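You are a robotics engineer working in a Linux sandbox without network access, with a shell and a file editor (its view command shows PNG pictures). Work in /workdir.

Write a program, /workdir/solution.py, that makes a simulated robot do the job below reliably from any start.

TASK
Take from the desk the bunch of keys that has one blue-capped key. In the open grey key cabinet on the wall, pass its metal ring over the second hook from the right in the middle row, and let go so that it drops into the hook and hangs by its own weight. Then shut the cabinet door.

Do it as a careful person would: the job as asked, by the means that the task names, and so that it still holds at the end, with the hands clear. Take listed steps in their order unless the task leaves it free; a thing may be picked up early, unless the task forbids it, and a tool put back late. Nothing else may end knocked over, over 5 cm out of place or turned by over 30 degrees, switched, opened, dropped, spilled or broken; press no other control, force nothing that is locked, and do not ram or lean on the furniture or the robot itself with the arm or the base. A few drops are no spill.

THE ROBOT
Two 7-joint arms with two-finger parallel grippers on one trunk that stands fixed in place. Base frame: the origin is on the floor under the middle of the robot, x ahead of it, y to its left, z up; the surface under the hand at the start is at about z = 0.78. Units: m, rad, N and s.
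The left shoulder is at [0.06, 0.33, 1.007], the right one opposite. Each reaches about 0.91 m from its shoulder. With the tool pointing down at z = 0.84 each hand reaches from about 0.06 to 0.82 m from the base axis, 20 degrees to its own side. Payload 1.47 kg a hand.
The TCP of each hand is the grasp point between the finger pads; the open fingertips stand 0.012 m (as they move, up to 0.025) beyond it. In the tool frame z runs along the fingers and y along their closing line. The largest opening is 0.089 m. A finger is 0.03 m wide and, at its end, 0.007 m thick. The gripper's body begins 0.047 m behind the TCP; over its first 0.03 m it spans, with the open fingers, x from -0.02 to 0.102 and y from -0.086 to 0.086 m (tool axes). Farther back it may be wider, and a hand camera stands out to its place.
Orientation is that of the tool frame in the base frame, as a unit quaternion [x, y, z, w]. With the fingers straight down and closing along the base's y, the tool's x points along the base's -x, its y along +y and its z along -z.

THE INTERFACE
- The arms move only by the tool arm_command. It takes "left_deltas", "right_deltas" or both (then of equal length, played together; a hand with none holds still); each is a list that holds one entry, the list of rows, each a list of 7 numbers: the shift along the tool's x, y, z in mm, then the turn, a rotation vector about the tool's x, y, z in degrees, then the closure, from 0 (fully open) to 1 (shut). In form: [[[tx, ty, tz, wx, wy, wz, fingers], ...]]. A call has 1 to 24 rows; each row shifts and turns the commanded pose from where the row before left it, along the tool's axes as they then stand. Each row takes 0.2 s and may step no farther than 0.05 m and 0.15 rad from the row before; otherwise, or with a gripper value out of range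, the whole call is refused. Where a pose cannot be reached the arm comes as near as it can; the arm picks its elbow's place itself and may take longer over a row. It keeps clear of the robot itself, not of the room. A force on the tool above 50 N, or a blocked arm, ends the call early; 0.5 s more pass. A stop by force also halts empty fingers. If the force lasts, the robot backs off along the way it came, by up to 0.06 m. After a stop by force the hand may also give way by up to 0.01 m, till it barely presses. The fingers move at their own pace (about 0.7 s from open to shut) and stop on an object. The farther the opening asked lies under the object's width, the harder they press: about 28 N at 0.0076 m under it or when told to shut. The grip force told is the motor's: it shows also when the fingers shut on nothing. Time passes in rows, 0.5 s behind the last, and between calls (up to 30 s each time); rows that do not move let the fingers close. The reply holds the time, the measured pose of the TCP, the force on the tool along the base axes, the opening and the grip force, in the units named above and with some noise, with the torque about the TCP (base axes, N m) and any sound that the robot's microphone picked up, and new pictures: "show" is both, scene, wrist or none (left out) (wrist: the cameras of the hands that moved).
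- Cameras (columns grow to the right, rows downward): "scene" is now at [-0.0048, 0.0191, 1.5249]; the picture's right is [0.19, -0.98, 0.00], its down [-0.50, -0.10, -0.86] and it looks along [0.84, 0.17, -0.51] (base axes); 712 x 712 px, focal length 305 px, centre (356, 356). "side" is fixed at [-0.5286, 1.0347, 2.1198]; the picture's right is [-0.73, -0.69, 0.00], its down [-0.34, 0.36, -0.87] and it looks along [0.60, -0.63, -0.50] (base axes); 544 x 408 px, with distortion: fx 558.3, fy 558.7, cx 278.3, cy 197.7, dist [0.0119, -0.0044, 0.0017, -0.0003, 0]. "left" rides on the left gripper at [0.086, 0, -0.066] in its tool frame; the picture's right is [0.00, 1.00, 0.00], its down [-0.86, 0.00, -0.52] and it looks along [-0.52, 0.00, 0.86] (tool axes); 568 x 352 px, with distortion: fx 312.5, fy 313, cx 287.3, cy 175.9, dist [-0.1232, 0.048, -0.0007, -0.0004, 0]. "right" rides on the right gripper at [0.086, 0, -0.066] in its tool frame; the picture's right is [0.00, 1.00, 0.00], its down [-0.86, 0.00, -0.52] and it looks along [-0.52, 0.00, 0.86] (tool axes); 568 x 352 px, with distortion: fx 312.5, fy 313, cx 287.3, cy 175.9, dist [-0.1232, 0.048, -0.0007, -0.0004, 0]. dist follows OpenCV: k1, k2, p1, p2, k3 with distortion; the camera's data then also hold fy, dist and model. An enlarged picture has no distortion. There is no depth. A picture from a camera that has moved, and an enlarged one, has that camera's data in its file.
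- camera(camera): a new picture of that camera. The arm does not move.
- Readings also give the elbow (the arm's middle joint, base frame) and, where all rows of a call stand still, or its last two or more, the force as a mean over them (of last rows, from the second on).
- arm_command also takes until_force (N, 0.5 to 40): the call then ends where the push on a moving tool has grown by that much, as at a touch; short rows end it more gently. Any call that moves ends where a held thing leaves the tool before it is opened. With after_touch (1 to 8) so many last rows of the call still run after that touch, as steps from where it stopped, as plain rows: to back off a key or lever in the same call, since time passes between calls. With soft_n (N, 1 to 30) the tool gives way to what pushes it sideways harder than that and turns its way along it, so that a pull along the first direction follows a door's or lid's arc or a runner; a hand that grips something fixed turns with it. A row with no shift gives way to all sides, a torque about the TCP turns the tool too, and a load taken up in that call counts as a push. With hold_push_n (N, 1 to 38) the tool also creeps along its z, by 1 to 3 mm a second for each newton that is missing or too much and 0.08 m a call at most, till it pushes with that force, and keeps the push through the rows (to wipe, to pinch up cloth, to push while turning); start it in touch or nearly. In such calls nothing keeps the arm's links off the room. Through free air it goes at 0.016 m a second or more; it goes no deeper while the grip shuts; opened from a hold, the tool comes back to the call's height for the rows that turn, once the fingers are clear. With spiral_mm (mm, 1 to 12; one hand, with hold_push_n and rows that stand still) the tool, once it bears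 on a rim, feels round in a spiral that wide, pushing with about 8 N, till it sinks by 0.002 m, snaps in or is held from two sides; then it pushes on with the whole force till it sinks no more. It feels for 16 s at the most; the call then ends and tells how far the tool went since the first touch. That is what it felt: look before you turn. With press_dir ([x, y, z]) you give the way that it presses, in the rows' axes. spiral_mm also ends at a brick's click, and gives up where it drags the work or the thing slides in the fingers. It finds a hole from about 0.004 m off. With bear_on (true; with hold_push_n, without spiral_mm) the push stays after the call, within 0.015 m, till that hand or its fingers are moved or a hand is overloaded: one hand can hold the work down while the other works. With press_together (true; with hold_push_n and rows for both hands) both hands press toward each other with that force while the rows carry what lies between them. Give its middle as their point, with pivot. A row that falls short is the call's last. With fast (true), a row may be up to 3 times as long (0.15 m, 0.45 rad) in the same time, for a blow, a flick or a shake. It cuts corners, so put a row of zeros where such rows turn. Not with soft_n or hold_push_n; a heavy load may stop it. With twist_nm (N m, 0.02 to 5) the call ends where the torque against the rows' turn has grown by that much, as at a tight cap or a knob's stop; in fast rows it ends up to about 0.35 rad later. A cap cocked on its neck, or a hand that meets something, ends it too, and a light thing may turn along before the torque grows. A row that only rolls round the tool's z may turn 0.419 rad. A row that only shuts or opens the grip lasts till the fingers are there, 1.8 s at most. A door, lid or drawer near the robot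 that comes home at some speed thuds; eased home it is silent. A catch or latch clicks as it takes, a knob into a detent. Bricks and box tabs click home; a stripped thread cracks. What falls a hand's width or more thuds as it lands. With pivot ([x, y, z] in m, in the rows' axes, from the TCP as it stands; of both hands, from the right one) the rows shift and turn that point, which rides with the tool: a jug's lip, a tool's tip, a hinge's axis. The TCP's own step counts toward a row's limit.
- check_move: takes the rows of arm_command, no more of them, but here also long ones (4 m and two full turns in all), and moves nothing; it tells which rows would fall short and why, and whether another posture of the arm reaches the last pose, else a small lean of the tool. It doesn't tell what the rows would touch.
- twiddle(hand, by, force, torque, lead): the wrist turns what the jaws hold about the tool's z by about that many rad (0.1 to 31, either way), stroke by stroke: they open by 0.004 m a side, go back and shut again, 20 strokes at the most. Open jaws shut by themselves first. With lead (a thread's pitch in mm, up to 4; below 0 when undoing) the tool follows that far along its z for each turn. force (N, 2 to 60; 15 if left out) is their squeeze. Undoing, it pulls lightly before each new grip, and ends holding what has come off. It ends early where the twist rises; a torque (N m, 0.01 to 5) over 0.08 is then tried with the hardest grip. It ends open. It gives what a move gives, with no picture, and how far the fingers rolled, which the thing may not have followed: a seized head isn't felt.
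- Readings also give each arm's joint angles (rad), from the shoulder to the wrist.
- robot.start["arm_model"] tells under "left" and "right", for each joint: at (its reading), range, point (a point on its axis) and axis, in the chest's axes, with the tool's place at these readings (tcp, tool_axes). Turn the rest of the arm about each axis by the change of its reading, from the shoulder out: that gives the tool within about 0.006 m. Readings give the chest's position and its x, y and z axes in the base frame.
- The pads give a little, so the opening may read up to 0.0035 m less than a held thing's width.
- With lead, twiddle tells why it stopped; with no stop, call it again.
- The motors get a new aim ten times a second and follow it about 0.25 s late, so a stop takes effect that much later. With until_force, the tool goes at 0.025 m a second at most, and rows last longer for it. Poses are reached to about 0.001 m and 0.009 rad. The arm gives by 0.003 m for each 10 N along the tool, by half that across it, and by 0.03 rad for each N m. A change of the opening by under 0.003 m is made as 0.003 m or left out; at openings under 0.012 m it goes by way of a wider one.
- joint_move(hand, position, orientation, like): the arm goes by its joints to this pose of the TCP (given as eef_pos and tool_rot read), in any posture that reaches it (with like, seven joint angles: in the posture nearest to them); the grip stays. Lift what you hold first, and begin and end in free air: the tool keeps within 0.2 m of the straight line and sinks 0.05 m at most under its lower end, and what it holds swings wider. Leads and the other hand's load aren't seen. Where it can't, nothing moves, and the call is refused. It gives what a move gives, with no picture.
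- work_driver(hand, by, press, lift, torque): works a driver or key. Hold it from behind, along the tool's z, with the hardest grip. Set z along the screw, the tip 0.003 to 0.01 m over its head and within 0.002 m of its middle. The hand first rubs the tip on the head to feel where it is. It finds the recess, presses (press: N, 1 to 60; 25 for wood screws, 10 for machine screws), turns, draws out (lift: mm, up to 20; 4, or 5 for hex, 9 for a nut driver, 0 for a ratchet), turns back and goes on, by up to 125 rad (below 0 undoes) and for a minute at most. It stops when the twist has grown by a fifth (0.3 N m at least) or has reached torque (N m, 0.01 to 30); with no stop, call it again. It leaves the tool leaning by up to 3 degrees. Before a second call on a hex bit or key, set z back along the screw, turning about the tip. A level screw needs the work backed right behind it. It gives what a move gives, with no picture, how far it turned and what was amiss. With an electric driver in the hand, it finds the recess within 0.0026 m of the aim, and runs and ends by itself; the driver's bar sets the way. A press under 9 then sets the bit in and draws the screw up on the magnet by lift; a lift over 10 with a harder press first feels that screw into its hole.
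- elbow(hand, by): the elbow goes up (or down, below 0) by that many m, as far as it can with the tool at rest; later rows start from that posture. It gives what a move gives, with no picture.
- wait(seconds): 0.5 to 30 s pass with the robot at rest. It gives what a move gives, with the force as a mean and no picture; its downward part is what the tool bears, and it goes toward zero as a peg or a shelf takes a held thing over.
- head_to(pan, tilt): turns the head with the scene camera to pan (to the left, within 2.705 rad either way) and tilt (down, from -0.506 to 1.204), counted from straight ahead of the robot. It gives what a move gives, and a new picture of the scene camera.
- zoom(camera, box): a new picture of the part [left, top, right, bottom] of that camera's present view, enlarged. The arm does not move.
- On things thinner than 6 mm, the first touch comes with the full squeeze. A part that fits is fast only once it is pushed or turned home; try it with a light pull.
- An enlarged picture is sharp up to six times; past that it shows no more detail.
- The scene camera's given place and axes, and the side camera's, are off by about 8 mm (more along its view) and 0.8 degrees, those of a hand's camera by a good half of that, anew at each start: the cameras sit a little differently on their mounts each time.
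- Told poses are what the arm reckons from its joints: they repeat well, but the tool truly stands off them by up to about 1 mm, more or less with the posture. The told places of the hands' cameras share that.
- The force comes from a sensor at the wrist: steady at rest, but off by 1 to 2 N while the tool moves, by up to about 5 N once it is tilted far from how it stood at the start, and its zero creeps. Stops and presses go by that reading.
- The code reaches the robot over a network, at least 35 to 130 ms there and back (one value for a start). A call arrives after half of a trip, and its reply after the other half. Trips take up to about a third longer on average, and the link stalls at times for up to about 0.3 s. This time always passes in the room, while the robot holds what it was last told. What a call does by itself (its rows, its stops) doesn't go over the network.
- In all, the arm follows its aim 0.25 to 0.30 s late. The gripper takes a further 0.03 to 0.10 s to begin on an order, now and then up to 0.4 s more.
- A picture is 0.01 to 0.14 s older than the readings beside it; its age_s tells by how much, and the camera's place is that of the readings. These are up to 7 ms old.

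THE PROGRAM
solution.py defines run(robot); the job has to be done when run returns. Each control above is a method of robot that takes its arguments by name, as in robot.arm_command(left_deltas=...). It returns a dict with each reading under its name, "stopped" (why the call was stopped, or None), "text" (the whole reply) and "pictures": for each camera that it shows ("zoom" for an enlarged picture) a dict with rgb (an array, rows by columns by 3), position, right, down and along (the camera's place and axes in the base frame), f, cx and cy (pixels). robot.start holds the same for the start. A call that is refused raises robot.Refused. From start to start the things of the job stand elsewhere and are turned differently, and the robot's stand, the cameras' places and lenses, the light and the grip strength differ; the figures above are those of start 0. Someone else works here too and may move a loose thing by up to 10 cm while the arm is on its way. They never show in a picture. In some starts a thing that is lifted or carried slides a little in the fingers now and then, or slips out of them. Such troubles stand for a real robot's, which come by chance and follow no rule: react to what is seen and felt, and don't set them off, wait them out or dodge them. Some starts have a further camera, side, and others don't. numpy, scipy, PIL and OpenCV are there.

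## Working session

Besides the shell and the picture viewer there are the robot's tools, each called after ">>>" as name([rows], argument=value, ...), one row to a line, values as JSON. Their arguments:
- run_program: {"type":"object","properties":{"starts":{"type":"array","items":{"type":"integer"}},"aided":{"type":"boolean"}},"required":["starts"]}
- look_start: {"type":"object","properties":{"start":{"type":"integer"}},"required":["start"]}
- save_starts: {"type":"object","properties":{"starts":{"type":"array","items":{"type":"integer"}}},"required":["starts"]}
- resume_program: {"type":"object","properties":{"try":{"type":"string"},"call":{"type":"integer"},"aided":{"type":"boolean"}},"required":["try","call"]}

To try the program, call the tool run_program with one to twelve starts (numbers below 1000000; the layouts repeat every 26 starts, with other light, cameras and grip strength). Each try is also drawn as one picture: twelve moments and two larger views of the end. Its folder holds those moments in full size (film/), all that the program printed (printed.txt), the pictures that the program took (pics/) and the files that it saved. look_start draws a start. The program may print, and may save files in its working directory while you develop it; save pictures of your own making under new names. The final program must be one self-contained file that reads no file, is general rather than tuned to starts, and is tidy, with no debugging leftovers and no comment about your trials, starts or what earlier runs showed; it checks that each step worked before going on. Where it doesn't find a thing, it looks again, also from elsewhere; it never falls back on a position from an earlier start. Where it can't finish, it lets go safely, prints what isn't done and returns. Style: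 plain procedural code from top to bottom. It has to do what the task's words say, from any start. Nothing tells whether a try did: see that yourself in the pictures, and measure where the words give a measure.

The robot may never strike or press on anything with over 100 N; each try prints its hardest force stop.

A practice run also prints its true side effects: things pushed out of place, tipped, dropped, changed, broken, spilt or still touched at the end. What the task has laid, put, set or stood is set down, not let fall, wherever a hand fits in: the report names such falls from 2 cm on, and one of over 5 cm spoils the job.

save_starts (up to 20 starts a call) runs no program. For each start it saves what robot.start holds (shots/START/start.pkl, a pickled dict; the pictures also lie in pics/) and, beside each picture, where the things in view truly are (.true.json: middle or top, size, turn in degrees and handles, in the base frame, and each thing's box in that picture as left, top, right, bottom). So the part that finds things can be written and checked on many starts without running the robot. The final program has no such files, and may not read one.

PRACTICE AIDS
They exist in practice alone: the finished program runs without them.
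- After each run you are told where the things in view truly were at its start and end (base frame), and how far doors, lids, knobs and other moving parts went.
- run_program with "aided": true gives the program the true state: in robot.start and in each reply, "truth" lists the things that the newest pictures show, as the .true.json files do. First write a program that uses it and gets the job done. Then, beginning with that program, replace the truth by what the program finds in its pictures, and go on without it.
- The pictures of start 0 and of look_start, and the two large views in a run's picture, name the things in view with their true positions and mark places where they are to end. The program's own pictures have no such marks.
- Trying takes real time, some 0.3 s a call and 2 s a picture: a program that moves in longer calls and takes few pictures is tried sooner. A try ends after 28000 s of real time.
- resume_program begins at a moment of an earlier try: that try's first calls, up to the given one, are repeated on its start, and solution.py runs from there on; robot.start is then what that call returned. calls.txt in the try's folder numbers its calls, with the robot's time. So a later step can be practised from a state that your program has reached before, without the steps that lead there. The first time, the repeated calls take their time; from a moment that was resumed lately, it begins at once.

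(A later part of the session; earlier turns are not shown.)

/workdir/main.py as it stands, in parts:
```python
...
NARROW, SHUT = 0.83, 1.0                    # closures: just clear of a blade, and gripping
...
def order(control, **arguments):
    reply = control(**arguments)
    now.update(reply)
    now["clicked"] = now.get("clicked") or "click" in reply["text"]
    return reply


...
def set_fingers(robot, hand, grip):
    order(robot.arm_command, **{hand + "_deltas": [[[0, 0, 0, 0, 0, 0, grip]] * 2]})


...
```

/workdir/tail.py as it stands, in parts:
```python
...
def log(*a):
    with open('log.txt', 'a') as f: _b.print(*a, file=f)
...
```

```bash
cd /workdir && wc -l main.py tail.py solution.py && sed -n 1,380p main.py
```

```text
  741 main.py
   57 tail.py
  798 solution.py
 1596 total
"""Hang the bunch with the blue-capped key on its hook in the key cabinet and shut the door.

Things are found by fitting their outlines to the edges in the pictures. A pose is a pair
(place, turn) in the base frame. Outlines are written in mm, everything else is in m and rad.

Cabinet frame: origin at the wanted hook, x into the wall, z up.
Keys frame: origin under the middle of the ring, x along the middle blade, z out of the upper face.
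"""
import cv2
import numpy as np
from numpy.linalg import norm
from scipy.optimize import least_squares
from scipy.spatial.transform import Rotation

DESK = 0.78
SIDE = {"left": 1, "right": -1}
OTHER = {"left": "right", "right": "left"}
NARROW, SHUT = 0.83, 1.0                    # closures: just clear of a blade, and gripping
TIP = 0.025                                 # nearly shut fingertips stand this far beyond the TCP
GRIP = np.array([0.0518, 0, TIP])           # the TCP on the middle blade, in the keys frame
FACING = np.diag([-1.0, 1, -1])             # the tool's axes there: its camera is over the ring
RING = np.array([0, 0, 0.004])              # middle of the ring, in the keys frame
HANGING = np.array([[0.0, 0, -1], [0, -1, 0], [-1, 0, 0]])  # hanging keys, in the cabinet frame
HINGE = np.array([-0.056, 0.202, -0.008])   # middle of the door's axis, in the cabinet frame

# Postures that keep clear of the joints' limits; the first joint is counted from the wrist's bearing.
WRIST_DOWN = [-0.9, 0.0, 0.9, 2.6, 0.0, 0.9]
WRIST_UP = [-0.9, 0.1, 0.9, 2.6, 0.0, -1.0]
WRIST_STRAIGHT = [-1.5, -0.4, 1.3, 1.8, 0.0, -0.2]
AT_DOOR = {"left": [0.0, -0.3, 0.0, 2.2, 1.2, 1.3], "right": [-1.0, 0.5, 1.0, 2.0, -0.4, 1.0]}

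now = {}            # the latest readings
camera_error = {}   # for each hand, how far its camera is off its told place, in tool axes
obstacles = []      # the wall, the case and the open door as boxes: middle, axes and half sizes


# Geometry

def about_z(angles):
    return Rotation.from_rotvec(np.multiply.outer(angles, [0, 0, 1])).as_matrix()


def about_y(angles):
    return Rotation.from_rotvec(np.multiply.outer(angles, [0, 1, 0])).as_matrix()


def bearing(vector):
    return np.arctan2(vector[1], vector[0])


def aim(yaw, dip):
    """Tool axes with the camera on top and the fingers toward yaw, dip below the level."""
    return about_z(yaw) @ about_y(dip) @ np.array([[0.0, 0, 1], [0, -1, 0], [1, 0, 0]])


def around(place, extent, pitch):
    """A grid of places."""
    axes = [p * np.arange(-round(e / p), round(e / p) + 1) for e, p in np.broadcast(extent, np.ones(3) * pitch)]
    return place + np.stack(np.meshgrid(*axes), -1).reshape(-1, 3)


# Outlines

def outline(corners, spacing, radius=0.0):
    """Rows of point, tangent and sideways shift along a line, or along both sides of a wire."""
    corners = np.asarray(corners, float)
    along = np.r_[0, np.cumsum(norm(np.diff(corners, axis=0), axis=1))]
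    count = max(1, round(along[-1] / spacing))
    at = (np.arange(count) + 0.5) * along[-1] / count
    points, ahead = (np.column_stack([np.interp(s, along, c) for c in corners.T]) for s in (at, at + 0.01))
    sides = (-radius, radius) if radius else (0.0,)
    return np.vstack([np.column_stack([points, (ahead - points) * 100, np.full(count, s)]) for s in sides]) / 1000


def arc(x, y, radius, first, last):
    angles = np.radians(np.linspace(first, last, 25))
    return list(zip(x + radius * np.cos(angles), y + radius * np.sin(angles)))


def on_key(key, points):
    """Points on the upper (1), middle (0) or lower (-1) key of the fan, in the keys frame."""
    return np.array([(x, y, 4.2 + 2.2 * key) for x, y in points]) @ about_z(np.radians(31.5 * key)).T


def keys_outline():
    head = (arc(10, -7.2, 4, 180, 270) + arc(24.2, -7.2, 4, 270, 360)
            + arc(24.2, 7.2, 4, 0, 90) + arc(10, 7.2, 4, 90, 180))
    blade = [(32, 4.3), (54, 4.3), (56.5, 2), (56.5, -1), (53, -3.6), (32, -4.2)]
    parts = [outline(on_key(0, arc(0, 0, 12.5, 75, 300)), 1.2, 0.65),
             outline(on_key(1, head + head[:1]), 1.2), outline(on_key(1, arc(13.2, 0, 3.7, 0, 360)), 2),
             outline(on_key(0, head[10:50]), 1.5), outline(on_key(-1, head[:50]), 1.2)]
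    for key in (1, 0, -1):
        parts += [outline(on_key(key, blade), 1.5), outline(on_key(key, [(32, 1), (54, 1)]), 3, 0.6)]
    return np.vstack(parts)


def case_outline():
    left, right, top, bottom, board = 202.5, -97.5, 171, -189.6, 11
    parts = [outline([(-37, left - b, top - b), (-37, right + b, top - b),
                      (-37, right + b, bottom + b), (-37, left - b, bottom + b)], 7) for b in (0, board)]
    parts.append(outline([(17.4, right + board, 0), (17.4, right + board, bottom + board),
                          (17.4, left - board, bottom + board)], 7))
    rails = [outline([(12.5, left - 14, row + z), (12.5, right + 14, row + z)], 7)
             for row in (110, 0, -110) for z in (7, 27)]
    return np.vstack(parts + rails)


def hooks_outline():
    hook = np.array([(13, 0, 18), (8, 0, 17), (8, 0, 2), (5, 0, -1.5), (-5, 0, -0.8), (-13.3, 0, 7.1)])
    return np.vstack([outline(hook + [0, 52.5 * column, row], 3 if row else 1.5, 1.5)
                      for row in (110, 0, -110) for column in range(-1, 4)])


def fingers_outline(opening):
    lines = [[(13.9, 3.3, 25.1), (13.9, 7, 25.1)], [(13.9, 7.3, 24), (13.9, 7.5, 8)],
             [(9.8, 9.3, 11.3), (9.8, 13, 11.3)], [(9.8, 13.4, 10), (9.8, 13.5, -10)],
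             [(11, 0.3, 23), (-12, 0, 23)], [(-13, 0, 20), (-13, 0, 0)]]
    return np.vstack([outline((np.array(line) + [0, opening * 500, 0]) * [1, side, 1], spacing)
                      for line, spacing in zip(lines, (0.25, 1.5, 0.25, 1.5, 2, 2)) for side in (1, -1)])


KEYS = keys_outline()
CAPS = np.array([on_key(1, [(22, -6), (24, 0), (22, 6), (16, 8), (16, -8)]),
                 on_key(-1, [(10, -7), (13, -8), (16, -8), (19, -8.5), (22, -9)])]) / 1000
STEEL = np.vstack([on_key(key, [(36, -2), (42, -2), (48, -2)]) for key in (1, -1)]) / 1000
CASE = case_outline()
CABINET = np.vstack([CASE, hooks_outline()])
DOOR_OUTSIDE, DOOR_INSIDE = (outline([(x, -20, 180), (x, -300, 180), (x, -300, -180), (x, -20, -180)], 8)
                             for x in (1, 17))


# Pictures

def project(pic, points):
    """Column, row and depth of points."""
    d = points - pic["position"]
    depth = np.maximum(d @ pic["along"], 1e-3)
    x, y = d @ pic["right"] / depth, d @ pic["down"] / depth
    if pic.get("dist") is not None:
        k1, k2, p1, p2, k3 = pic["dist"]
        r2 = np.minimum(x * x + y * y, 2.0)
        gain = 1 + r2 * (k1 + r2 * (k2 + r2 * k3))
        x, y = (x * gain + 2 * p1 * x * y + p2 * (r2 + 2 * x * x),
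                y * gain + 2 * p2 * x * y + p1 * (r2 + 2 * y * y))
    return pic["cx"] + pic["f"] * x, pic["cy"] + pic.get("fy", pic["f"]) * y, depth


def on_level(pic, u, v, height):
    """The place at this height that a pixel shows."""
    lens = np.array([[pic["f"], 0, pic["cx"]], [0, pic.get("fy", pic["f"]), pic["cy"]], [0, 0, 1]])
    x, y = cv2.undistortPoints(np.array([[[u, v]]], float), lens, pic.get("dist")).ravel()
    ray = x * pic["right"] + y * pic["down"] + pic["along"]
    return pic["position"] + ray * (height - pic["position"][2]) / min(ray[2], -1e-3)


def in_view(pic, u, v):
    """The share of these pixels that lie in the picture."""
    rows, columns = pic["rgb"].shape[:2]
    return np.mean((u > 0) & (u < columns) & (v > 0) & (v < rows))


def sample(image, u, v):
    u, v = (np.clip(np.atleast_2d(a), -9, 9999).astype(np.float32) for a in (u, v))
    return cv2.remap(image, u, v, cv2.INTER_LINEAR)


def blueness(pic, blur):
    red, green, blue = np.log(cv2.GaussianBlur(pic["rgb"].astype(np.float32), (0, 0), blur) + 15).transpose(2, 0, 1)
    return blue - np.maximum(red, green)


def edge_field(pic):
    """Edge strength against its surroundings, as a vector at twice the edge's angle."""
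    image = cv2.GaussianBlur(np.log(pic["rgb"].astype(np.float32) + 20), (0, 0), 0.8)
    gx, gy = (cv2.Sobel(image, cv2.CV_32F, *order) / 8 for order in ((1, 0), (0, 1)))
    size = np.sqrt((gx * gx + gy * gy).mean(2)) + 1e-6
    scale = size * (1.5 * cv2.GaussianBlur(size, (0, 0), 2.5) + 0.02)
    return np.dstack([(gx * gx - gy * gy).mean(2) / scale, 2 * (gx * gy).mean(2) / scale])


def edges(pic, model, places, turns):
    """Pixels and normals of an outline, for each of some poses."""
    back = np.swapaxes(turns, -1, -2)
    points = places[..., None, :] + model[:, :3] @ back
    u, v, depth = project(pic, points)
    u2, v2, _ = project(pic, points + model[:, 3:6] @ back)
    length = np.hypot(u2 - u, v2 - v) + 1e-9
    nu, nv = (v - v2) / length, (u2 - u) / length
    shift = model[:, 6] * pic["f"] / depth
    return u + nu * shift, v + nv * shift, nu, nv


def support(field, u, v, nu, nv):
    found = sample(field, u, v)
    return found[..., 0] * (nu * nu - nv * nv) + found[..., 1] * 2 * nu * nv


def refine(pic, field, model, place, turn, spread):
    """Draw an outline onto the edges near it. spread is the doubt in its shift and turn, in its own axes."""
    step, probes = np.zeros(6), np.vstack([np.zeros(6), 0.01 * np.eye(6)])
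    for reach in [*np.geomspace(5, 1, 16), 1, 1, 1]:
        moves = (step + probes) * spread
        places, turns = place + moves[:, :3] @ turn.T, turn @ Rotation.from_rotvec(moves[:, 3:]).as_matrix()
        u, v, nu, nv = edges(pic, model, places, turns)
        slope = 100 * ((u[1:] - u[0]) * nu[0] + (v[1:] - v[0]) * nv[0])
        across = np.linspace(-2.5, 2.5, 31)[:, None] * reach
        pull = np.maximum(support(field, u[0] + across * nu[0], v[0] + across * nv[0], nu[0], nv[0]), 0) ** 2
        pull *= np.exp(-0.5 * (across / reach) ** 2)
        offset = (pull * across).sum(0) / (pull.sum(0) + 1e-9)
        weighted = slope * pull.max(0) / (pull.max(0) + 0.3) / (2 * reach) ** 2
        step += np.linalg.solve(weighted @ slope.T + np.eye(6), weighted @ offset - step)
    shown = max(in_view(pic, u[0], v[0]), 0.4)
    return support(field, u[0], v[0], nu[0], nv[0]).mean() / shown, places[0], turns[0]


def match(pic, model, places, turns, spread, least):
    """The pose that fits best, starting from every place with every turn; None if it scores under least."""
    field = edge_field(pic)
    coarse, sparse = cv2.GaussianBlur(field, (0, 0), 2), model[::max(1, len(model) // 150)]
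    places, turns = np.repeat(places, len(turns), axis=0), np.tile(turns, (len(places), 1, 1))
    scores = np.concatenate([support(coarse, *edges(pic, sparse, places[i:i + 999], turns[i:i + 999])).mean(1)
                             for i in range(0, len(places), 999)])
    fits = [refine(pic, field, model, places[i], turns[i], np.array(spread)) for i in np.argsort(-scores)[:10]]
    score, place, turn = max(fits, key=lambda fit: fit[0])
    return (place, turn) if score > least else None


def match_keys(pic, places, turns, tilt=0.06):
    return match(pic, KEYS, places, turns, [0.005, 0.005, 0.008, tilt, tilt, 0.1], 0.4)


def blue_capped(pic, keys):
    """Whether one of the two caps, the upper or the lower, is bluer than the other and than the steel."""
    blue = blueness(pic, 0.6)
    upper, lower, steel = (np.median(sample(blue, *project(pic, keys[0] + points @ keys[1].T)[:2]))
                           for points in (*CAPS, STEEL))
    return max(upper, lower) > steel + 0.1 and abs(upper - lower) > 0.14


def spot_keys(pic, heights):
    """Try the bluest spots of a picture for the bunch, lying at one of these heights."""
    blue, turns = blueness(pic, 1.5), about_z(np.radians(np.arange(0, 360, 6)))
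    for _ in range(5):
        v, u = np.unravel_index(blue.argmax(), blue.shape)
        for height in heights:
            spot = on_level(pic, u, v, height)
            keys = match_keys(pic, around(spot, [0.03, 0.03, 0], 0.003), turns, 0.15)
            if keys and in_view(pic, *edges(pic, KEYS, *keys)[:2]) > 0.93 and blue_capped(pic, keys):
                return keys
        cv2.circle(blue, (int(u), int(v)), int(0.03 * pic["f"] / min(project(pic, spot)[2], 1.5)), -9, -1)
    return None


# The robot

def order(control, **arguments):
    reply = control(**arguments)
    now.update(reply)
    now["clicked"] = now.get("clicked") or "click" in reply["text"]
    return reply


def picture(reply, camera):
    return {name: np.asarray(value) if isinstance(value, (list, tuple)) else value
            for name, value in reply["pictures"][camera].items()}


def pose(hand):
    return np.array(now[hand + "_eef_pos"]), Rotation.from_quat(now[hand + "_tool_rot"]).as_matrix()


def holding(hand):
    return now[hand + "_width"] > 0.003 and now[hand + "_grasp_force"] > 5


def shoulder(hand):
    return np.array(now["chest position"]) + now["arm_model"][hand]["point"][0]


def arm_at(hand, joints):
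    """The places of the joints and of the TCP, and the tool's axes, at these joint angles."""
    model = now["arm_model"][hand]
    points, turn = np.vstack([model["point"], model["tcp"]]), np.array(model["tool_axes"]).T
    swings = Rotation.from_rotvec(np.array(model["axis"]) * (joints - model["at"])[:, None]).as_matrix()
    for k in range(6, -1, -1):
        points[k + 1:] = points[k] + (points[k + 1:] - points[k]) @ swings[k].T
        turn = swings[k] @ turn
    return points + now["chest position"], turn


def clearance(points):
    """How far the middle line of the forearm and the wrist keeps from the obstacles."""
    line = np.linspace(points[[3, 5]], points[[5, 6]], 9).reshape(-1, 3)
    return min(norm(np.maximum(abs((line - middle) @ axes) - half, 0), axis=1).min()
               for middle, axes, half in obstacles)


def posture(hand, place, turn, like):
    """Joint angles for a pose, near to a liked posture and off the joints' limits."""
    low, high = np.array(now["arm_model"][hand]["range"]).T + [[0.2], [-0.2]]
    liked = np.array(like)
    liked[0] -= SIDE[hand] * bearing(place - 0.25 * turn[:, 2] - shoulder(hand))

    def misfit(joints):
        points, got_turn = arm_at(hand, joints)
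        return np.r_[3 * (points[-1] - place), Rotation.from_matrix(got_turn @ turn.T).as_rotvec(),
                     0.003 * (joints[:6] - liked)]

    fits = [least_squares(misfit, np.clip(np.r_[liked, roll], low + 0.01, high - 0.01), bounds=(low, high))
            for roll in (-2, 0, 2)]
    return min(fits, key=lambda fit: fit.cost).x


def glide(robot, hand, poses, grip, step=0.035, **options):
    """Go straight from pose to pose. Tells whether the last one was reached without a stop."""
    place, turn = pose(hand)
    rows = []
    for goal, facing in poses:
        spin = Rotation.from_matrix(turn.T @ facing).as_rotvec()
        count = int(max(norm(goal - place) / step, norm(spin) / 0.12)) + 1
        for _ in range(count):
            rows.append(np.r_[turn.T @ (goal - place) / count * 1000, np.degrees(spin / count), grip].tolist())
            turn = turn @ Rotation.from_rotvec(spin / count).as_matrix()
        place = goal
    for first in range(0, len(rows), 24):
        if order(robot.arm_command, **{hand + "_deltas": [rows[first:first + 24]]}, **options)["stopped"]:
            return False
    return norm(pose(hand)[0] - place) < 0.008


def nudge(robot, hand, shift, grip, step=0.035, **options):
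    place, turn = pose(hand)
    return glide(robot, hand, [(place + shift, turn)], grip, step, **options)


def set_fingers(robot, hand, grip):
    order(robot.arm_command, **{hand + "_deltas": [[[0, 0, 0, 0, 0, 0, grip]] * 2]})


def in_safe_reach(hand, place, turn):
    points = arm_at(hand, posture(hand, place, turn, WRIST_DOWN))[0]
    return norm(points[-1] - place) < 0.004 and clearance(points) > 0.095


def by_joints(robot, hand, place, turn, joints):
    """Tells whether the arm found a way to the pose in this posture."""
    try:
        order(robot.joint_move, hand=hand, position=place.tolist(), like=joints.tolist(),
              orientation=Rotation.from_matrix(turn).as_quat().tolist())
    except robot.Refused:
        return False
    return True


def swing(robot, hand, place, turn, grip, like=WRIST_DOWN):
    """Go through free air to a pose and a good posture: in one go, else in stages, else by rows."""
    joints = posture(hand, place, turn, like)
    for stages_left in range(4, -1, -1):
        if by_joints(robot, hand, place, turn, joints):
            return not now["stopped"]
        start, first = pose(hand)[0], np.array(now[hand + "_joint angles"])
        way = [(start + (place - start) * part, first + (joints - first) * part) for part in (0.2, 0.4, 0.6)]
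        way = [(point, arm_at(hand, angles)[1], angles) for point, angles in way]
        if not stages_left or not any(by_joints(robot, hand, *stage) for stage in way[::-1]):
            return glide(robot, hand, [stage[:2] for stage in way] + [(place, turn)], grip)
        if now["stopped"]:
            return False


def travel(robot, hand, place, grip=NARROW):
    """Go to a place with the fingers down."""
    facing = aim(bearing(pose(hand)[1] @ [1, 0, 1]), np.pi / 2)
    return any(glide(robot, hand, [(np.array(place), facing)], grip) for _ in range(2))


def park(robot, hand):
    return travel(robot, hand, [0.26, 0.46 * SIDE[hand], 1.12])


def hand_view(robot, hand):
```

```bash
cd /workdir && sed -n 380,800p main.py; cat tail.py; cat summ.py
```

```text
def hand_view(robot, hand):
    """A picture from a hand. Its camera's true place is taken once from where the fingers show."""
    pic = picture(order(robot.camera, camera=hand), hand)
    place, turn = pose(hand)
    if hand not in camera_error and 0.012 < now[hand + "_width"] < 0.018:
        fingers = match(pic, fingers_outline(now[hand + "_width"]), around(place, 0.013, 0.001), turn[None],
                        [0.004] * 3 + [0.001] * 3, 0.75)
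        if fingers:
            camera_error[hand] = turn.T @ (fingers[0] - place)
    pic["position"] = pic["position"] - turn @ camera_error.get(hand, np.zeros(3))
    return pic


def head_view(robot, place):
    """A picture with the head turned toward a place."""
    line = place - now["chest position"] - [0, 0, 0.53]
    tilt = np.clip(np.arctan2(-line[2], norm(line[:2])), -0.5, 1.2)
    return picture(order(robot.head_to, pan=float(bearing(line)), tilt=float(tilt)), "scene")


def close_view(robot, pic, place, radius):
    """The part of the head's present view that shows this far around a place."""
    u, v, depth = project(pic, place)
    rows, columns = pic["rgb"].shape[:2]
    half = int(min(radius * pic["f"] / depth, rows / 2))
    u, v = int(np.clip(u, half, columns - half)), int(np.clip(v, half, rows - half))
    return picture(order(robot.zoom, camera="scene", box=[u - half, v - half, u + half, v + half]), "zoom")


# Finding things

def upright(found):
    return found and (found[0], about_z(bearing(found[1][:, 0])))


def on_desk(cabinet, x, y, height=0.0):
    """A place over the desk; x and y count from the hook, in the cabinet's axes."""
    return cabinet[0] * [1, 1, 0] + cabinet[1] @ [x, y, DESK + height]


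def find_cabinet(robot):
    for y in (0, 0.5, -0.5):
        middle = np.array([0.8, y, 1.38])
        pic = head_view(robot, middle)
        rough = match(pic, CASE, around(middle, [0.2, 0.32, 0.16], [0.025, 0.008, 0.008]),
                      about_z([-0.15, 0, 0.15]), [0.015, 0.012, 0.012, 0.02, 0.02, 0.06], 0.5)
        if rough:
            pic = close_view(robot, pic, rough[0] + [0, 0.05, 0], 0.26)
            cabinet = match(pic, CABINET, around(rough[0], [0.03, 0.012, 0.012], [0.01, 0.003, 0.003]), rough[1][None],
                            [0.012, 0.012, 0.012, 0.02, 0.02, 0.04], 0.45)
            if cabinet:
                return cabinet
    return None


def find_keys(robot, hand, cabinet):
    """Search the desk with the head, then from above with the hand; on things that stand on it, too."""
    patches = [on_desk(cabinet, x, y) for y in (-0.05, 0.25, -0.35) for x in (-0.45, -0.17)]
    levels = DESK + np.array([0, 0.035, 0.08])
    for heights in (levels[:1], levels[1:]):
        for patch in patches:
            keys = spot_keys(close_view(robot, head_view(robot, patch), patch, 0.21), heights)
            if keys:
                return keys
    travel(robot, hand, [0.32, 0.1 * SIDE[hand], 1.05])
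    for x, y in ((-0.4, 0), (-0.25, 0), (-0.25, -0.2), (-0.4, -0.2), (-0.4, 0.15)):
        if swing(robot, hand, on_desk(cabinet, x, y, 0.2), cabinet[1] @ aim(0, 0.8), NARROW):
            keys = spot_keys(hand_view(robot, hand), levels)
            if keys:
                return keys
    return None


def keys_in_hand(pic, hand):
    place, turn = pose(hand)
    turns = turn @ FACING @ about_y(np.linspace(-0.6, 0.6, 9))
    return match_keys(pic, around(place - turn @ FACING @ GRIP, 0.021, 0.003), turns, 0.12)


def cabinet_from_hand(pic, cabinet, doubt):
    return upright(match(pic, CABINET, around(cabinet[0], doubt, doubt / 10), cabinet[1][None],
                         [0.008, 0.008, 0.008, 0.015, 0.015, 0.02], 0.22))


def note_obstacles(cabinet, angle):
    hook, wall = cabinet
    door = wall @ about_z(-angle)
    obstacles[:] = [(hook + wall @ [0.53, 0, 0], wall, [0.5, 2, 2]),
                    (hook + wall @ [0, 0.0525, -0.009], wall, [0.037, 0.15, 0.18]),
                    (hook + wall @ HINGE + door @ [0.009, -0.15, 0], door, [0.009, 0.15, 0.18])]


def door_angle(robot, sighted):
    """The angle that best explains the door's edges and those of the case that it leaves in view."""
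    hook, wall = sighted
    pic = close_view(robot, head_view(robot, hook), hook + wall @ [-0.15, 0.15, 0], 0.36)
    field = edge_field(pic)
    behind = support(field, *edges(pic, CASE, hook, wall))[0] - 0.2
    fits = []
    for guess in np.radians(np.arange(0, 130, 3)):
        hinge, turn = hook + wall @ HINGE, wall @ about_z(-guess)
        model = np.vstack([DOOR_OUTSIDE, DOOR_INSIDE]) if (pic["position"] - hinge) @ turn[:, 0] > 0 else DOOR_OUTSIDE
        score, hinge, turn = refine(pic, field, model, hinge, turn, np.array([0.003, 0.003, 0.003, 0.008, 0.008, 0.03]))
        eye, points = (pic["position"] - hinge) @ turn, (hook + CASE[:, :3] @ wall.T - hinge) @ turn
        _, y, z = (eye + (points - eye) * eye[0] / (eye[0] - points[:, :1])).T
        hidden = (eye[0] * points[:, 0] < 0) & (abs(y + 0.15) < 0.155) & (abs(z) < 0.185)
        fits.append(((score - 0.2) * len(model) + behind[~hidden].sum(), -bearing(wall.T @ turn[:, 0])))
    return max(fits)[1]


# The steps

def over_keys(keys, ahead, height):
    """The tool's pose above the grip, moved ahead toward the ring. Keys that lie about flat count as flat."""
    place, turn = keys
    blade = place + turn @ (GRIP * [1, 1, 0])
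    if turn[2, 2] > np.cos(0.12):
        turn = about_z(bearing(turn[:, 0]))
    return blade + turn @ [-ahead, 0, TIP + height], turn @ FACING


def pick_up(robot, hand, keys):
    """Grip the middle blade by its edges, looking anew at each height. Returns where the keys lay, or None."""
    travel(robot, hand, [0.32, 0.1 * SIDE[hand], 1.05])
    for _ in range(6):
        place, turn = over_keys(keys, 0.025, 0.11)
        if not (in_safe_reach(hand, place, turn) and swing(robot, hand, place, turn, NARROW)):
            return None
        level = DESK if keys[0][2] < DESK + 0.015 else keys[0][2]
        keys = spot_keys(hand_view(robot, hand), [level])
        if keys is None:
            nudge(robot, hand, 0.06 * turn[:, 0] + [0, 0, 0.08], NARROW)
            keys = spot_keys(hand_view(robot, hand), [level])
        if keys is None:
            return None
        low = over_keys(keys, 0, 0.022)
        if norm((low[0] - place)[:2]) > 0.07 or low[1][:, 0] @ turn[:, 0] < np.cos(0.2):
            continue
        glide(robot, hand, [over_keys(keys, 0, 0.09)], NARROW)
        if glide(robot, hand, [low], NARROW, until_force=5):
            seen = match_keys(hand_view(robot, hand), around(keys[0], [0.012, 0.012, 0.006], 0.002), keys[1][None])
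            if seen and pinch(robot, hand, seen):
                return seen
        glide(robot, hand, [over_keys(keys, 0, 0.11)], NARROW)
    return None


def pinch(robot, hand, keys):
    """From just above the keys: set the fingertips down on both sides of the blade, shut them and lift."""
    glide(robot, hand, [over_keys(keys, 0, 0.012)], NARROW, until_force=5)
    glide(robot, hand, [over_keys(keys, 0, -0.005)], NARROW, 0.0015, until_force=3)
    seen = keys_in_hand(hand_view(robot, hand), hand)
    place, turn = pose(hand)
    if seen is None or any(abs(turn.T @ (seen[0] + seen[1] @ GRIP - place)) > [0.005, 0.003, 0.005]):
        return False
    nudge(robot, hand, -0.0003 * turn[:, 2], NARROW)
    set_fingers(robot, hand, SHUT)
    if not 0.006 < now[hand + "_width"] < 0.011:
        set_fingers(robot, hand, NARROW)
        return False
    glide(robot, hand, [(place + [0, 0, height], turn) for height in (0.008, 0.025, 0.1)], SHUT, 0.04)
    return holding(hand)


def put_down(robot, hand, keys):
    """Lay the held keys down in this pose."""
    swing(robot, hand, *over_keys(keys, 0, 0.11), SHUT)
    if holding(hand):
        glide(robot, hand, [over_keys(keys, 0, -0.005)], SHUT, 0.004, until_force=3)
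        set_fingers(robot, hand, NARROW)
        nudge(robot, hand, [0, 0, 0.11], NARROW)


def hanging_turn(hand, hook):
    """Level tool axes, square to the wall as far as the reach allows."""
    line = hook - shoulder(hand)
    share, dip = (np.interp(norm(line), [0.92, 0.95], ends) for ends in ([0.55, 0.9], [0, -0.1]))
    return aim(share * bearing(line), dip)


def ring_at(cabinet, x, z, ring, turn):
    """The tool's pose that brings the ring's middle (given in the tool frame) to x, z in the cabinet frame."""
    return cabinet[0] + cabinet[1] @ [x, 0, z] - turn @ ring, turn


def survey(robot, hand, cabinet, doubt):
    """The cabinet's pose and the ring's middle in the tool frame, from one picture; None if either is amiss."""
    for _ in range(2):
        pic = hand_view(robot, hand)
        seen, keys = cabinet_from_hand(pic, cabinet, doubt), keys_in_hand(pic, hand)
        place, turn = pose(hand)
        if seen and keys and holding(hand) and keys[1][:, 0] @ turn[:, 0] < -np.cos(0.5):
            return seen, turn.T @ (keys[0] + keys[1] @ RING - place)
        if not holding(hand) or not nudge(robot, hand, [0, 0, 0.002], SHUT, until_force=3):
            break
    return None


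def carry(robot, hand, cabinet):
    """Stand the keys upright in the fingers while they are low over the desk, then bring them before the hook.

    Returns the cabinet's pose and the ring's middle as seen from there, or None.
    """
    low = np.array([cabinet[0][0] - 0.41, -0.03 * SIDE[hand], DESK + 0.24])
    turn = hanging_turn(hand, cabinet[0])
    if not (swing(robot, hand, low, aim(bearing(low - shoulder(hand)), 0.25), SHUT, WRIST_UP) and holding(hand)
            and swing(robot, hand, *ring_at(cabinet, -0.15, 0.05, FACING @ (RING - GRIP), turn), SHUT, WRIST_STRAIGHT)):
        return None
    seen = survey(robot, hand, cabinet, 0.04)
    if not seen or not glide(robot, hand, [ring_at(seen[0], -0.05, 0.008, seen[1], turn)], SHUT, 0.03):
        return None
    return survey(robot, hand, seen[0], 0.012)


def hang(robot, hand, cabinet, ring):
    """Pass the ring over the hook and let go. Tells whether the keys were then seen to hang."""
    turn = pose(hand)[1]
    for _ in range(4):
        glide(robot, hand, [ring_at(cabinet, -0.027, 0.005, ring, turn)], SHUT, 0.008)
        seen = survey(robot, hand, cabinet, 0.008)
        if not seen:
            break
        cabinet, ring = seen
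        way = [ring_at(cabinet, x, z, ring, turn) for x, z in ((-0.022, 0.005), (-0.014, 0.005), (-0.005, -0.0025),
                                                               (-0.002, -0.0025))]
        glide(robot, hand, way, SHUT, 0.003, until_force=4)
        if ring_on_hook(robot, hand, cabinet):
            set_fingers(robot, hand, NARROW)
            nudge(robot, hand, -0.065 * turn[:, 2], NARROW, 0.008)
            order(robot.wait, seconds=1)
            return keys_hang(hand_view(robot, hand), cabinet)
        glide(robot, hand, way[1::-1], SHUT, 0.003, until_force=8)
    return False


def ring_on_hook(robot, hand, cabinet):
    """See that the hook stands in the ring, feel that it bears the ring, and rise just clear of it."""
    seen = survey(robot, hand, cabinet, 0.008)
    if not seen:
        return False
    (hook, wall), ring = seen
    place, turn = pose(hand)
    x, y, z = wall.T @ (place + turn @ ring - hook)
    if not (-0.0085 < x < 0.006 and abs(y) < 0.006 and -0.011 < z < 0.005):
        return False
    nudge(robot, hand, [0, 0, -0.015 - z], SHUT, 0.001, until_force=2)
    felt = now["stopped"] and holding(hand)
    nudge(robot, hand, [0, 0, 0.003], SHUT)
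    return felt


def keys_hang(pic, cabinet):
    hook, wall = cabinet
    seat = hook + wall @ [0.005, 0, -0.013]
    keys = match_keys(pic, around(seat, 0.012, 0.003), wall @ about_z(np.linspace(-0.5, 0.5, 5)) @ HANGING, 0.2)
    return keys and blue_capped(pic, keys) and all(abs(keys[0] + keys[1] @ RING - seat) < [0.012, 0.008, 0.008])


def withdraw(robot, hand, cabinet):
    """Straight back from the cabinet, then to above the desk with the fingers down."""
    grip = SHUT if holding(hand) else NARROW
    place = on_desk(cabinet, -0.38, 0, 0.22)
    depth = (pose(hand)[0] - place) @ cabinet[1][:, 0]
    if pose(hand)[0][2] > cabinet[0][2] - 0.2 and depth > 0.21:
        nudge(robot, hand, (0.2 - depth) * cabinet[1][:, 0], grip)
    swing(robot, hand, place, aim(bearing(place - shoulder(hand)), np.pi / 2), grip)


def at_door(cabinet, angle, gap, turn):
    """The tool's pose with the fingertips this far off the door's outer face, under its knob."""
    hook, wall = cabinet
    return hook + wall @ (HINGE + about_z(-angle) @ [-gap, -0.26, -0.152]) - TIP * turn[:, 2], turn


def push_door(robot, hand, cabinet, first, last, turn):
    """Come up to the door's outer face and walk it from one angle to another."""
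    place, _ = at_door(cabinet, first, 0.055, turn)
    set_fingers(robot, hand, SHUT)
    way = [at_door(cabinet, angle, 0.008, turn) for angle in np.linspace(first, last, int((first - last) / 0.08) + 2)]
    return (swing(robot, hand, place + cabinet[1] @ [-0.07, 0.02, -0.06], turn, SHUT, AT_DOOR[hand])
            and glide(robot, hand, [(place, turn)], SHUT) and glide(robot, hand, way, SHUT, 0.012))


def press_home(robot, cabinet, turn):
    """Ease the door home and press until it stands firm in its place and the catch has taken."""
    for force in (6, 15, 25, 36):
        glide(robot, "right", [at_door(cabinet, 0, -0.015, turn)], SHUT, 0.003, until_force=force)
        gap = (at_door(cabinet, 0, 0, turn)[0] - pose("right")[0]) @ cabinet[1][:, 0]
        firm = now["stopped"] and gap < 0.008
        if firm and now["clicked"]:
            break
        nudge(robot, "right", -0.006 * cabinet[1][:, 0], SHUT)
    return firm


def shut_door(robot, cabinet, sighted):
    """The left hand swings the door most of the way, the right one closes it."""
    handover, wall = np.radians(28), cabinet[1]
    angle = door_angle(robot, sighted)
    for _ in range(5):
        home = False
        if angle > handover + 0.15:
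            turn = wall @ aim(np.radians(-60), 0.2)
            push_door(robot, "left", cabinet, angle, handover, turn)
            nudge(robot, "left", -0.09 * turn[:, 2], SHUT)
            park(robot, "left")
        else:
            turn = wall @ aim(np.radians(5), 0.2)
            now["clicked"] = False
            if push_door(robot, "right", cabinet, max(angle, 0.12), 0.12, turn):
                home = press_home(robot, cabinet, turn)
            nudge(robot, "right", -0.15 * wall[:, 0], SHUT)
            park(robot, "right")
        angle = door_angle(robot, sighted)
        if home and angle < 0.08:
            return True
    return False


def run(robot):
    now.clear()
    camera_error.clear()
    now.update(robot.start)

    sighted = find_cabinet(robot)
    if sighted is None:
        print("Not done: the key cabinet was not found, so nothing was moved.")
        return
    cabinet = upright(sighted)
    reach = {hand: norm(cabinet[0] - shoulder(hand)) for hand in SIDE}
    hand = "right" if reach["right"] < max(0.935, reach["left"] + 0.015) else "left"
    park(robot, OTHER[hand])
    note_obstacles(cabinet, door_angle(robot, sighted))

    hung, misses = False, 0
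    for _ in range(20):
        keys = find_keys(robot, hand, cabinet)
        if keys is None:
            break
        if not in_safe_reach(hand, *over_keys(keys, 0.025, 0.11)):
            break
        keys = pick_up(robot, hand, keys)
        seen = keys and carry(robot, hand, cabinet)
        if seen:
            cabinet, ring = seen
            hung = hang(robot, hand, cabinet, ring)
        withdraw(robot, hand, cabinet)
        if holding(hand):
            put_down(robot, hand, keys)
        park(robot, hand)
        if seen and not hung:
            hung = keys_hang(close_view(robot, head_view(robot, sighted[0]), sighted[0], 0.14), sighted)
        misses = 0 if keys else misses + 1
        if hung or misses == 4:
            break

    if not hung:
        print("Not done: the keys do not hang on their hook, and the cabinet door was left open.")
    elif not shut_door(robot, cabinet, sighted):
        print("Not done: the keys hang on their hook, but the cabinet door is not shut.")
    else:
        print("Done: the keys hang on their hook and the cabinet door is shut.")


# ---- practice only ----
import time as _t, builtins as _b
def log(*a):
    with open('log.txt', 'a') as f: _b.print(*a, file=f)
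np.set_printoptions(precision=1, suppress=True, linewidth=200)
_order, _match, _refine = order, match, refine
_best = [0]
_truth = {}
def order(control, **a):
    try:
        r = _order(control, **a)
    except Exception as e:
        log('REFUSED', control.__name__, str(e)[:200]); raise
    for t in r.get('truth', []) or []:
        if 'bunch' in t['name']: _truth.setdefault('keys', {})[t['name']] = t
        if t['name'] == 'key cabinet door': _truth['door'] = t['now']
        if t['name'] == 'middle fourth key hook': _truth['H'] = np.array(t['top'])
    h = a.get('hand') or ('left' if 'left_deltas' in a else 'right' if 'right_deltas' in a else None)
    import sys
    f = sys._getframe(1); names = []
    while f and f.f_code.co_name != 'run' and len(names) < 4: names.append(f.f_code.co_name); f = f.f_back
    _truth['n'] = _truth.get('n', 0) + 1
    if h:
        heard = [l for l in r['text'].split('\n') if l.startswith('heard') or 'short' in l or 'reach' in l]
        log(f"{_truth['n']:3d} {r['time']:6.1f} {'<'.join(names)} {h[0]}", r[h + '_eef_pos'], 'F', r[h + '_contact_force'], 'w', r[h + '_width'], 'g', r[h + '_grasp_force'], 'q', np.round(r[h + '_joint angles'], 1), (r['stopped'] or '')[8:90], *[x[:150] for x in heard])
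    return r
def refine(*a):
    r = _refine(*a); _best[0] = max(_best[0], r[0]); return r
def match(pic, model, places, turns, spread, least):
    _best[0] = -1; t = _t.time()
    r = _match(pic, model, places, turns, spread, least)
    name = 'KEYS' if model is KEYS else 'CASE' if model is CASE else 'CAB' if model is CABINET else 'FINGERS'
    s = f"      [{_truth.get('n')}] {name} {_best[0]:.2f}/{least} {_t.time()-t:.1f}s"
    if r:
        s += f" {r[0]*1000} rot {np.degrees(Rotation.from_matrix(r[1]).as_rotvec())}"
        if name in ('CASE', 'CAB') and 'H' in _truth: s += f" ERR {(r[0]-_truth['H'])*1000}"
        if name == 'DOOR': s += f" true {_truth.get('door')}"
        if name == 'KEYS':
            c = r[0] + r[1] @ [0.0218, 0, 0.0035]
            for k in _truth.get('keys', {}).values():
                if norm(c - k['centre']) < 0.06: s += f" ERR {(c-k['centre'])*1000}"
            for h in SIDE:
                p, R = pose(h)
                if norm(p - r[0]) < 0.075: s += f" inhand {R.T@(r[0]+r[1]@GRIP-p)*1000} {np.degrees(Rotation.from_matrix((R@FACING).T@r[1]).as_rotvec())}"
    log(s)
    return r
_door = door_angle
def door_angle(robot, s):
    a = _door(robot, s); log('      DOOR', round(np.degrees(a), 1), 'true', _truth.get('door')); return a
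_run = run
def run(robot):
    for t in robot.start.get('truth', []) or []:
        if t['name'] == 'middle fourth key hook': _truth['H'] = np.array(t['top'])
    _run(robot)
    print('cal', {h: e * 1000 for h, e in camera_error.items()}, 'calls', _truth['n'], 'time', now['time'])
import sys,glob,re
for d in sorted(glob.glob(f'runs/{sys.argv[1]}*')):
    L=open(d+'/log.txt').read().split('\n')
    ev=[]
    for l in L:
        m=re.match(r'\s*(\d+)\s+[\d.]+ (\S+) [lr] \[(.*?)\]',l)
        if 'left the tool' in l: ev.append(f"DROP@{m.group(1)}:{m.group(2).split('<')[-1]}:z{float(m.group(3).split(',')[2]):.2f}")
        elif 'REFUSED' in l: ev.append('r')
        elif 'short' in l or 'reach' in l.replace('bring_in_reach',''): ev.append(f'SHORT@{m.group(1)}')
        elif 'put_down' in l and 'set_fingers' in l: ev.append(f'PUT@{m.group(1)}')
        elif 'set_fingers<hang' in l: ev.append(f'REL@{m.group(1)}')
        elif 'DOOR' in l: ev.append('D'+l.split()[1])
        elif 'click' in l: ev.append('click')
        elif m and 'in row' in l and not re.search('pinch|ring_on_hook|press_home',l): ev.append(f'STOP@{m.group(1)}:{m.group(2)}')
        elif 'thud' in l: ev.append(f'thud@{m.group(1)}')
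        elif re.search(r'\] (KEYS|CAB|CASE|FINGERS)',l) and 'rot' not in l:
            e='x'+l.split()[1][0]+l.split()[0]
            if e not in ev and sum(x[0]=='x' for x in ev)<8: ev.append(e)
    print(d[5:],' '.join(ev),'|',open(d+'/printed.txt').read().strip().split('\n')[0][:9])
```

```bash
cd /workdir && cat > drop.py <<'EOF'

# forced drop (practice only)
_survey = survey
_n = [0]
def survey(robot, hand, cabinet, doubt):
    _n[0] += 1
    if _n[0] == DROP_AT:
        log('      FORCED DROP'); set_fingers(robot, hand, NARROW); order(robot.wait, seconds=2); set_fingers(robot, hand, SHUT)
    return _survey(robot, hand, cabinet, doubt)
EOF
(cat main.py tail.py; echo "DROP_AT=1"; cat drop.py) > solution.py; ls runs | tail -12; cat mont.py; cat lg.py
```

```text
015_start6
015_start8
016_start34
016_start35
016_start36
016_start37
016_start38
016_start52
016_start54
016_start55
016_start56
016_start57
import sys,glob,cv2,numpy as np,os
d=glob.glob(f'runs/{sys.argv[1]}*')[0]+'/pics/'
fs=sorted(glob.glob(d+'*.png'))
if len(sys.argv)>2:
    sel=sys.argv[2].split(',')
    fs=[f for f in fs if any((os.path.basename(f).startswith(s) if s[0].isdigit() else (s in f.split('/')[-1] and not f.split('/')[-1].startswith('000'))) for s in sel)]
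W=int(sys.argv[3]) if len(sys.argv)>3 else 480
nc=int(sys.argv[4]) if len(sys.argv)>4 else 4
H=int(W*352/568)
ims=[]
for f in fs:
    im=cv2.imread(f);s=min(W/im.shape[1],H/im.shape[0]);im=cv2.resize(im,None,fx=s,fy=s,interpolation=cv2.INTER_AREA if s<1 else cv2.INTER_CUBIC)
    c=np.zeros((H,W,3),np.uint8);c[:im.shape[0],:im.shape[1]]=im[:H,:W];cv2.putText(c,os.path.basename(f)[:-4],(4,16),0,0.55,(0,255,255),1);ims.append(c)
while len(ims)%nc: ims.append(np.zeros((H,W,3),np.uint8))
cv2.imwrite('v/m.jpg',np.vstack([np.hstack(ims[i:i+nc]) for i in range(0,len(ims),nc)]),[cv2.IMWRITE_JPEG_QUALITY,92])
print(len(fs))
import sys,re,glob
d=glob.glob(f'runs/{sys.argv[1]}')[0]
f=glob.glob(d+'/**/log.txt',recursive=True)[0]
a=int(sys.argv[2]) if len(sys.argv)>2 else 0; b=int(sys.argv[3]) if len(sys.argv)>3 else 9999
n=0
for l in open(f):
    m=re.match(r'\s*\[?(\d+)',l)
    if m: n=int(m.group(1))
    if not a<=n<=b: continue
    l=l.rstrip().replace('glide<','').replace('<genexpr><','').replace('the force on the tool changed by as much as was asked','TOUCH').replace('(right hand): ','').replace('(left hand): ','')
    l=re.sub(r'; the.*','',l); l=re.sub(r'\s+',' ',l).replace('[ ','[')
    if len(sys.argv)<=4: l=re.sub(r' q \[.*?\]','',l)
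    print(l[:220])
```

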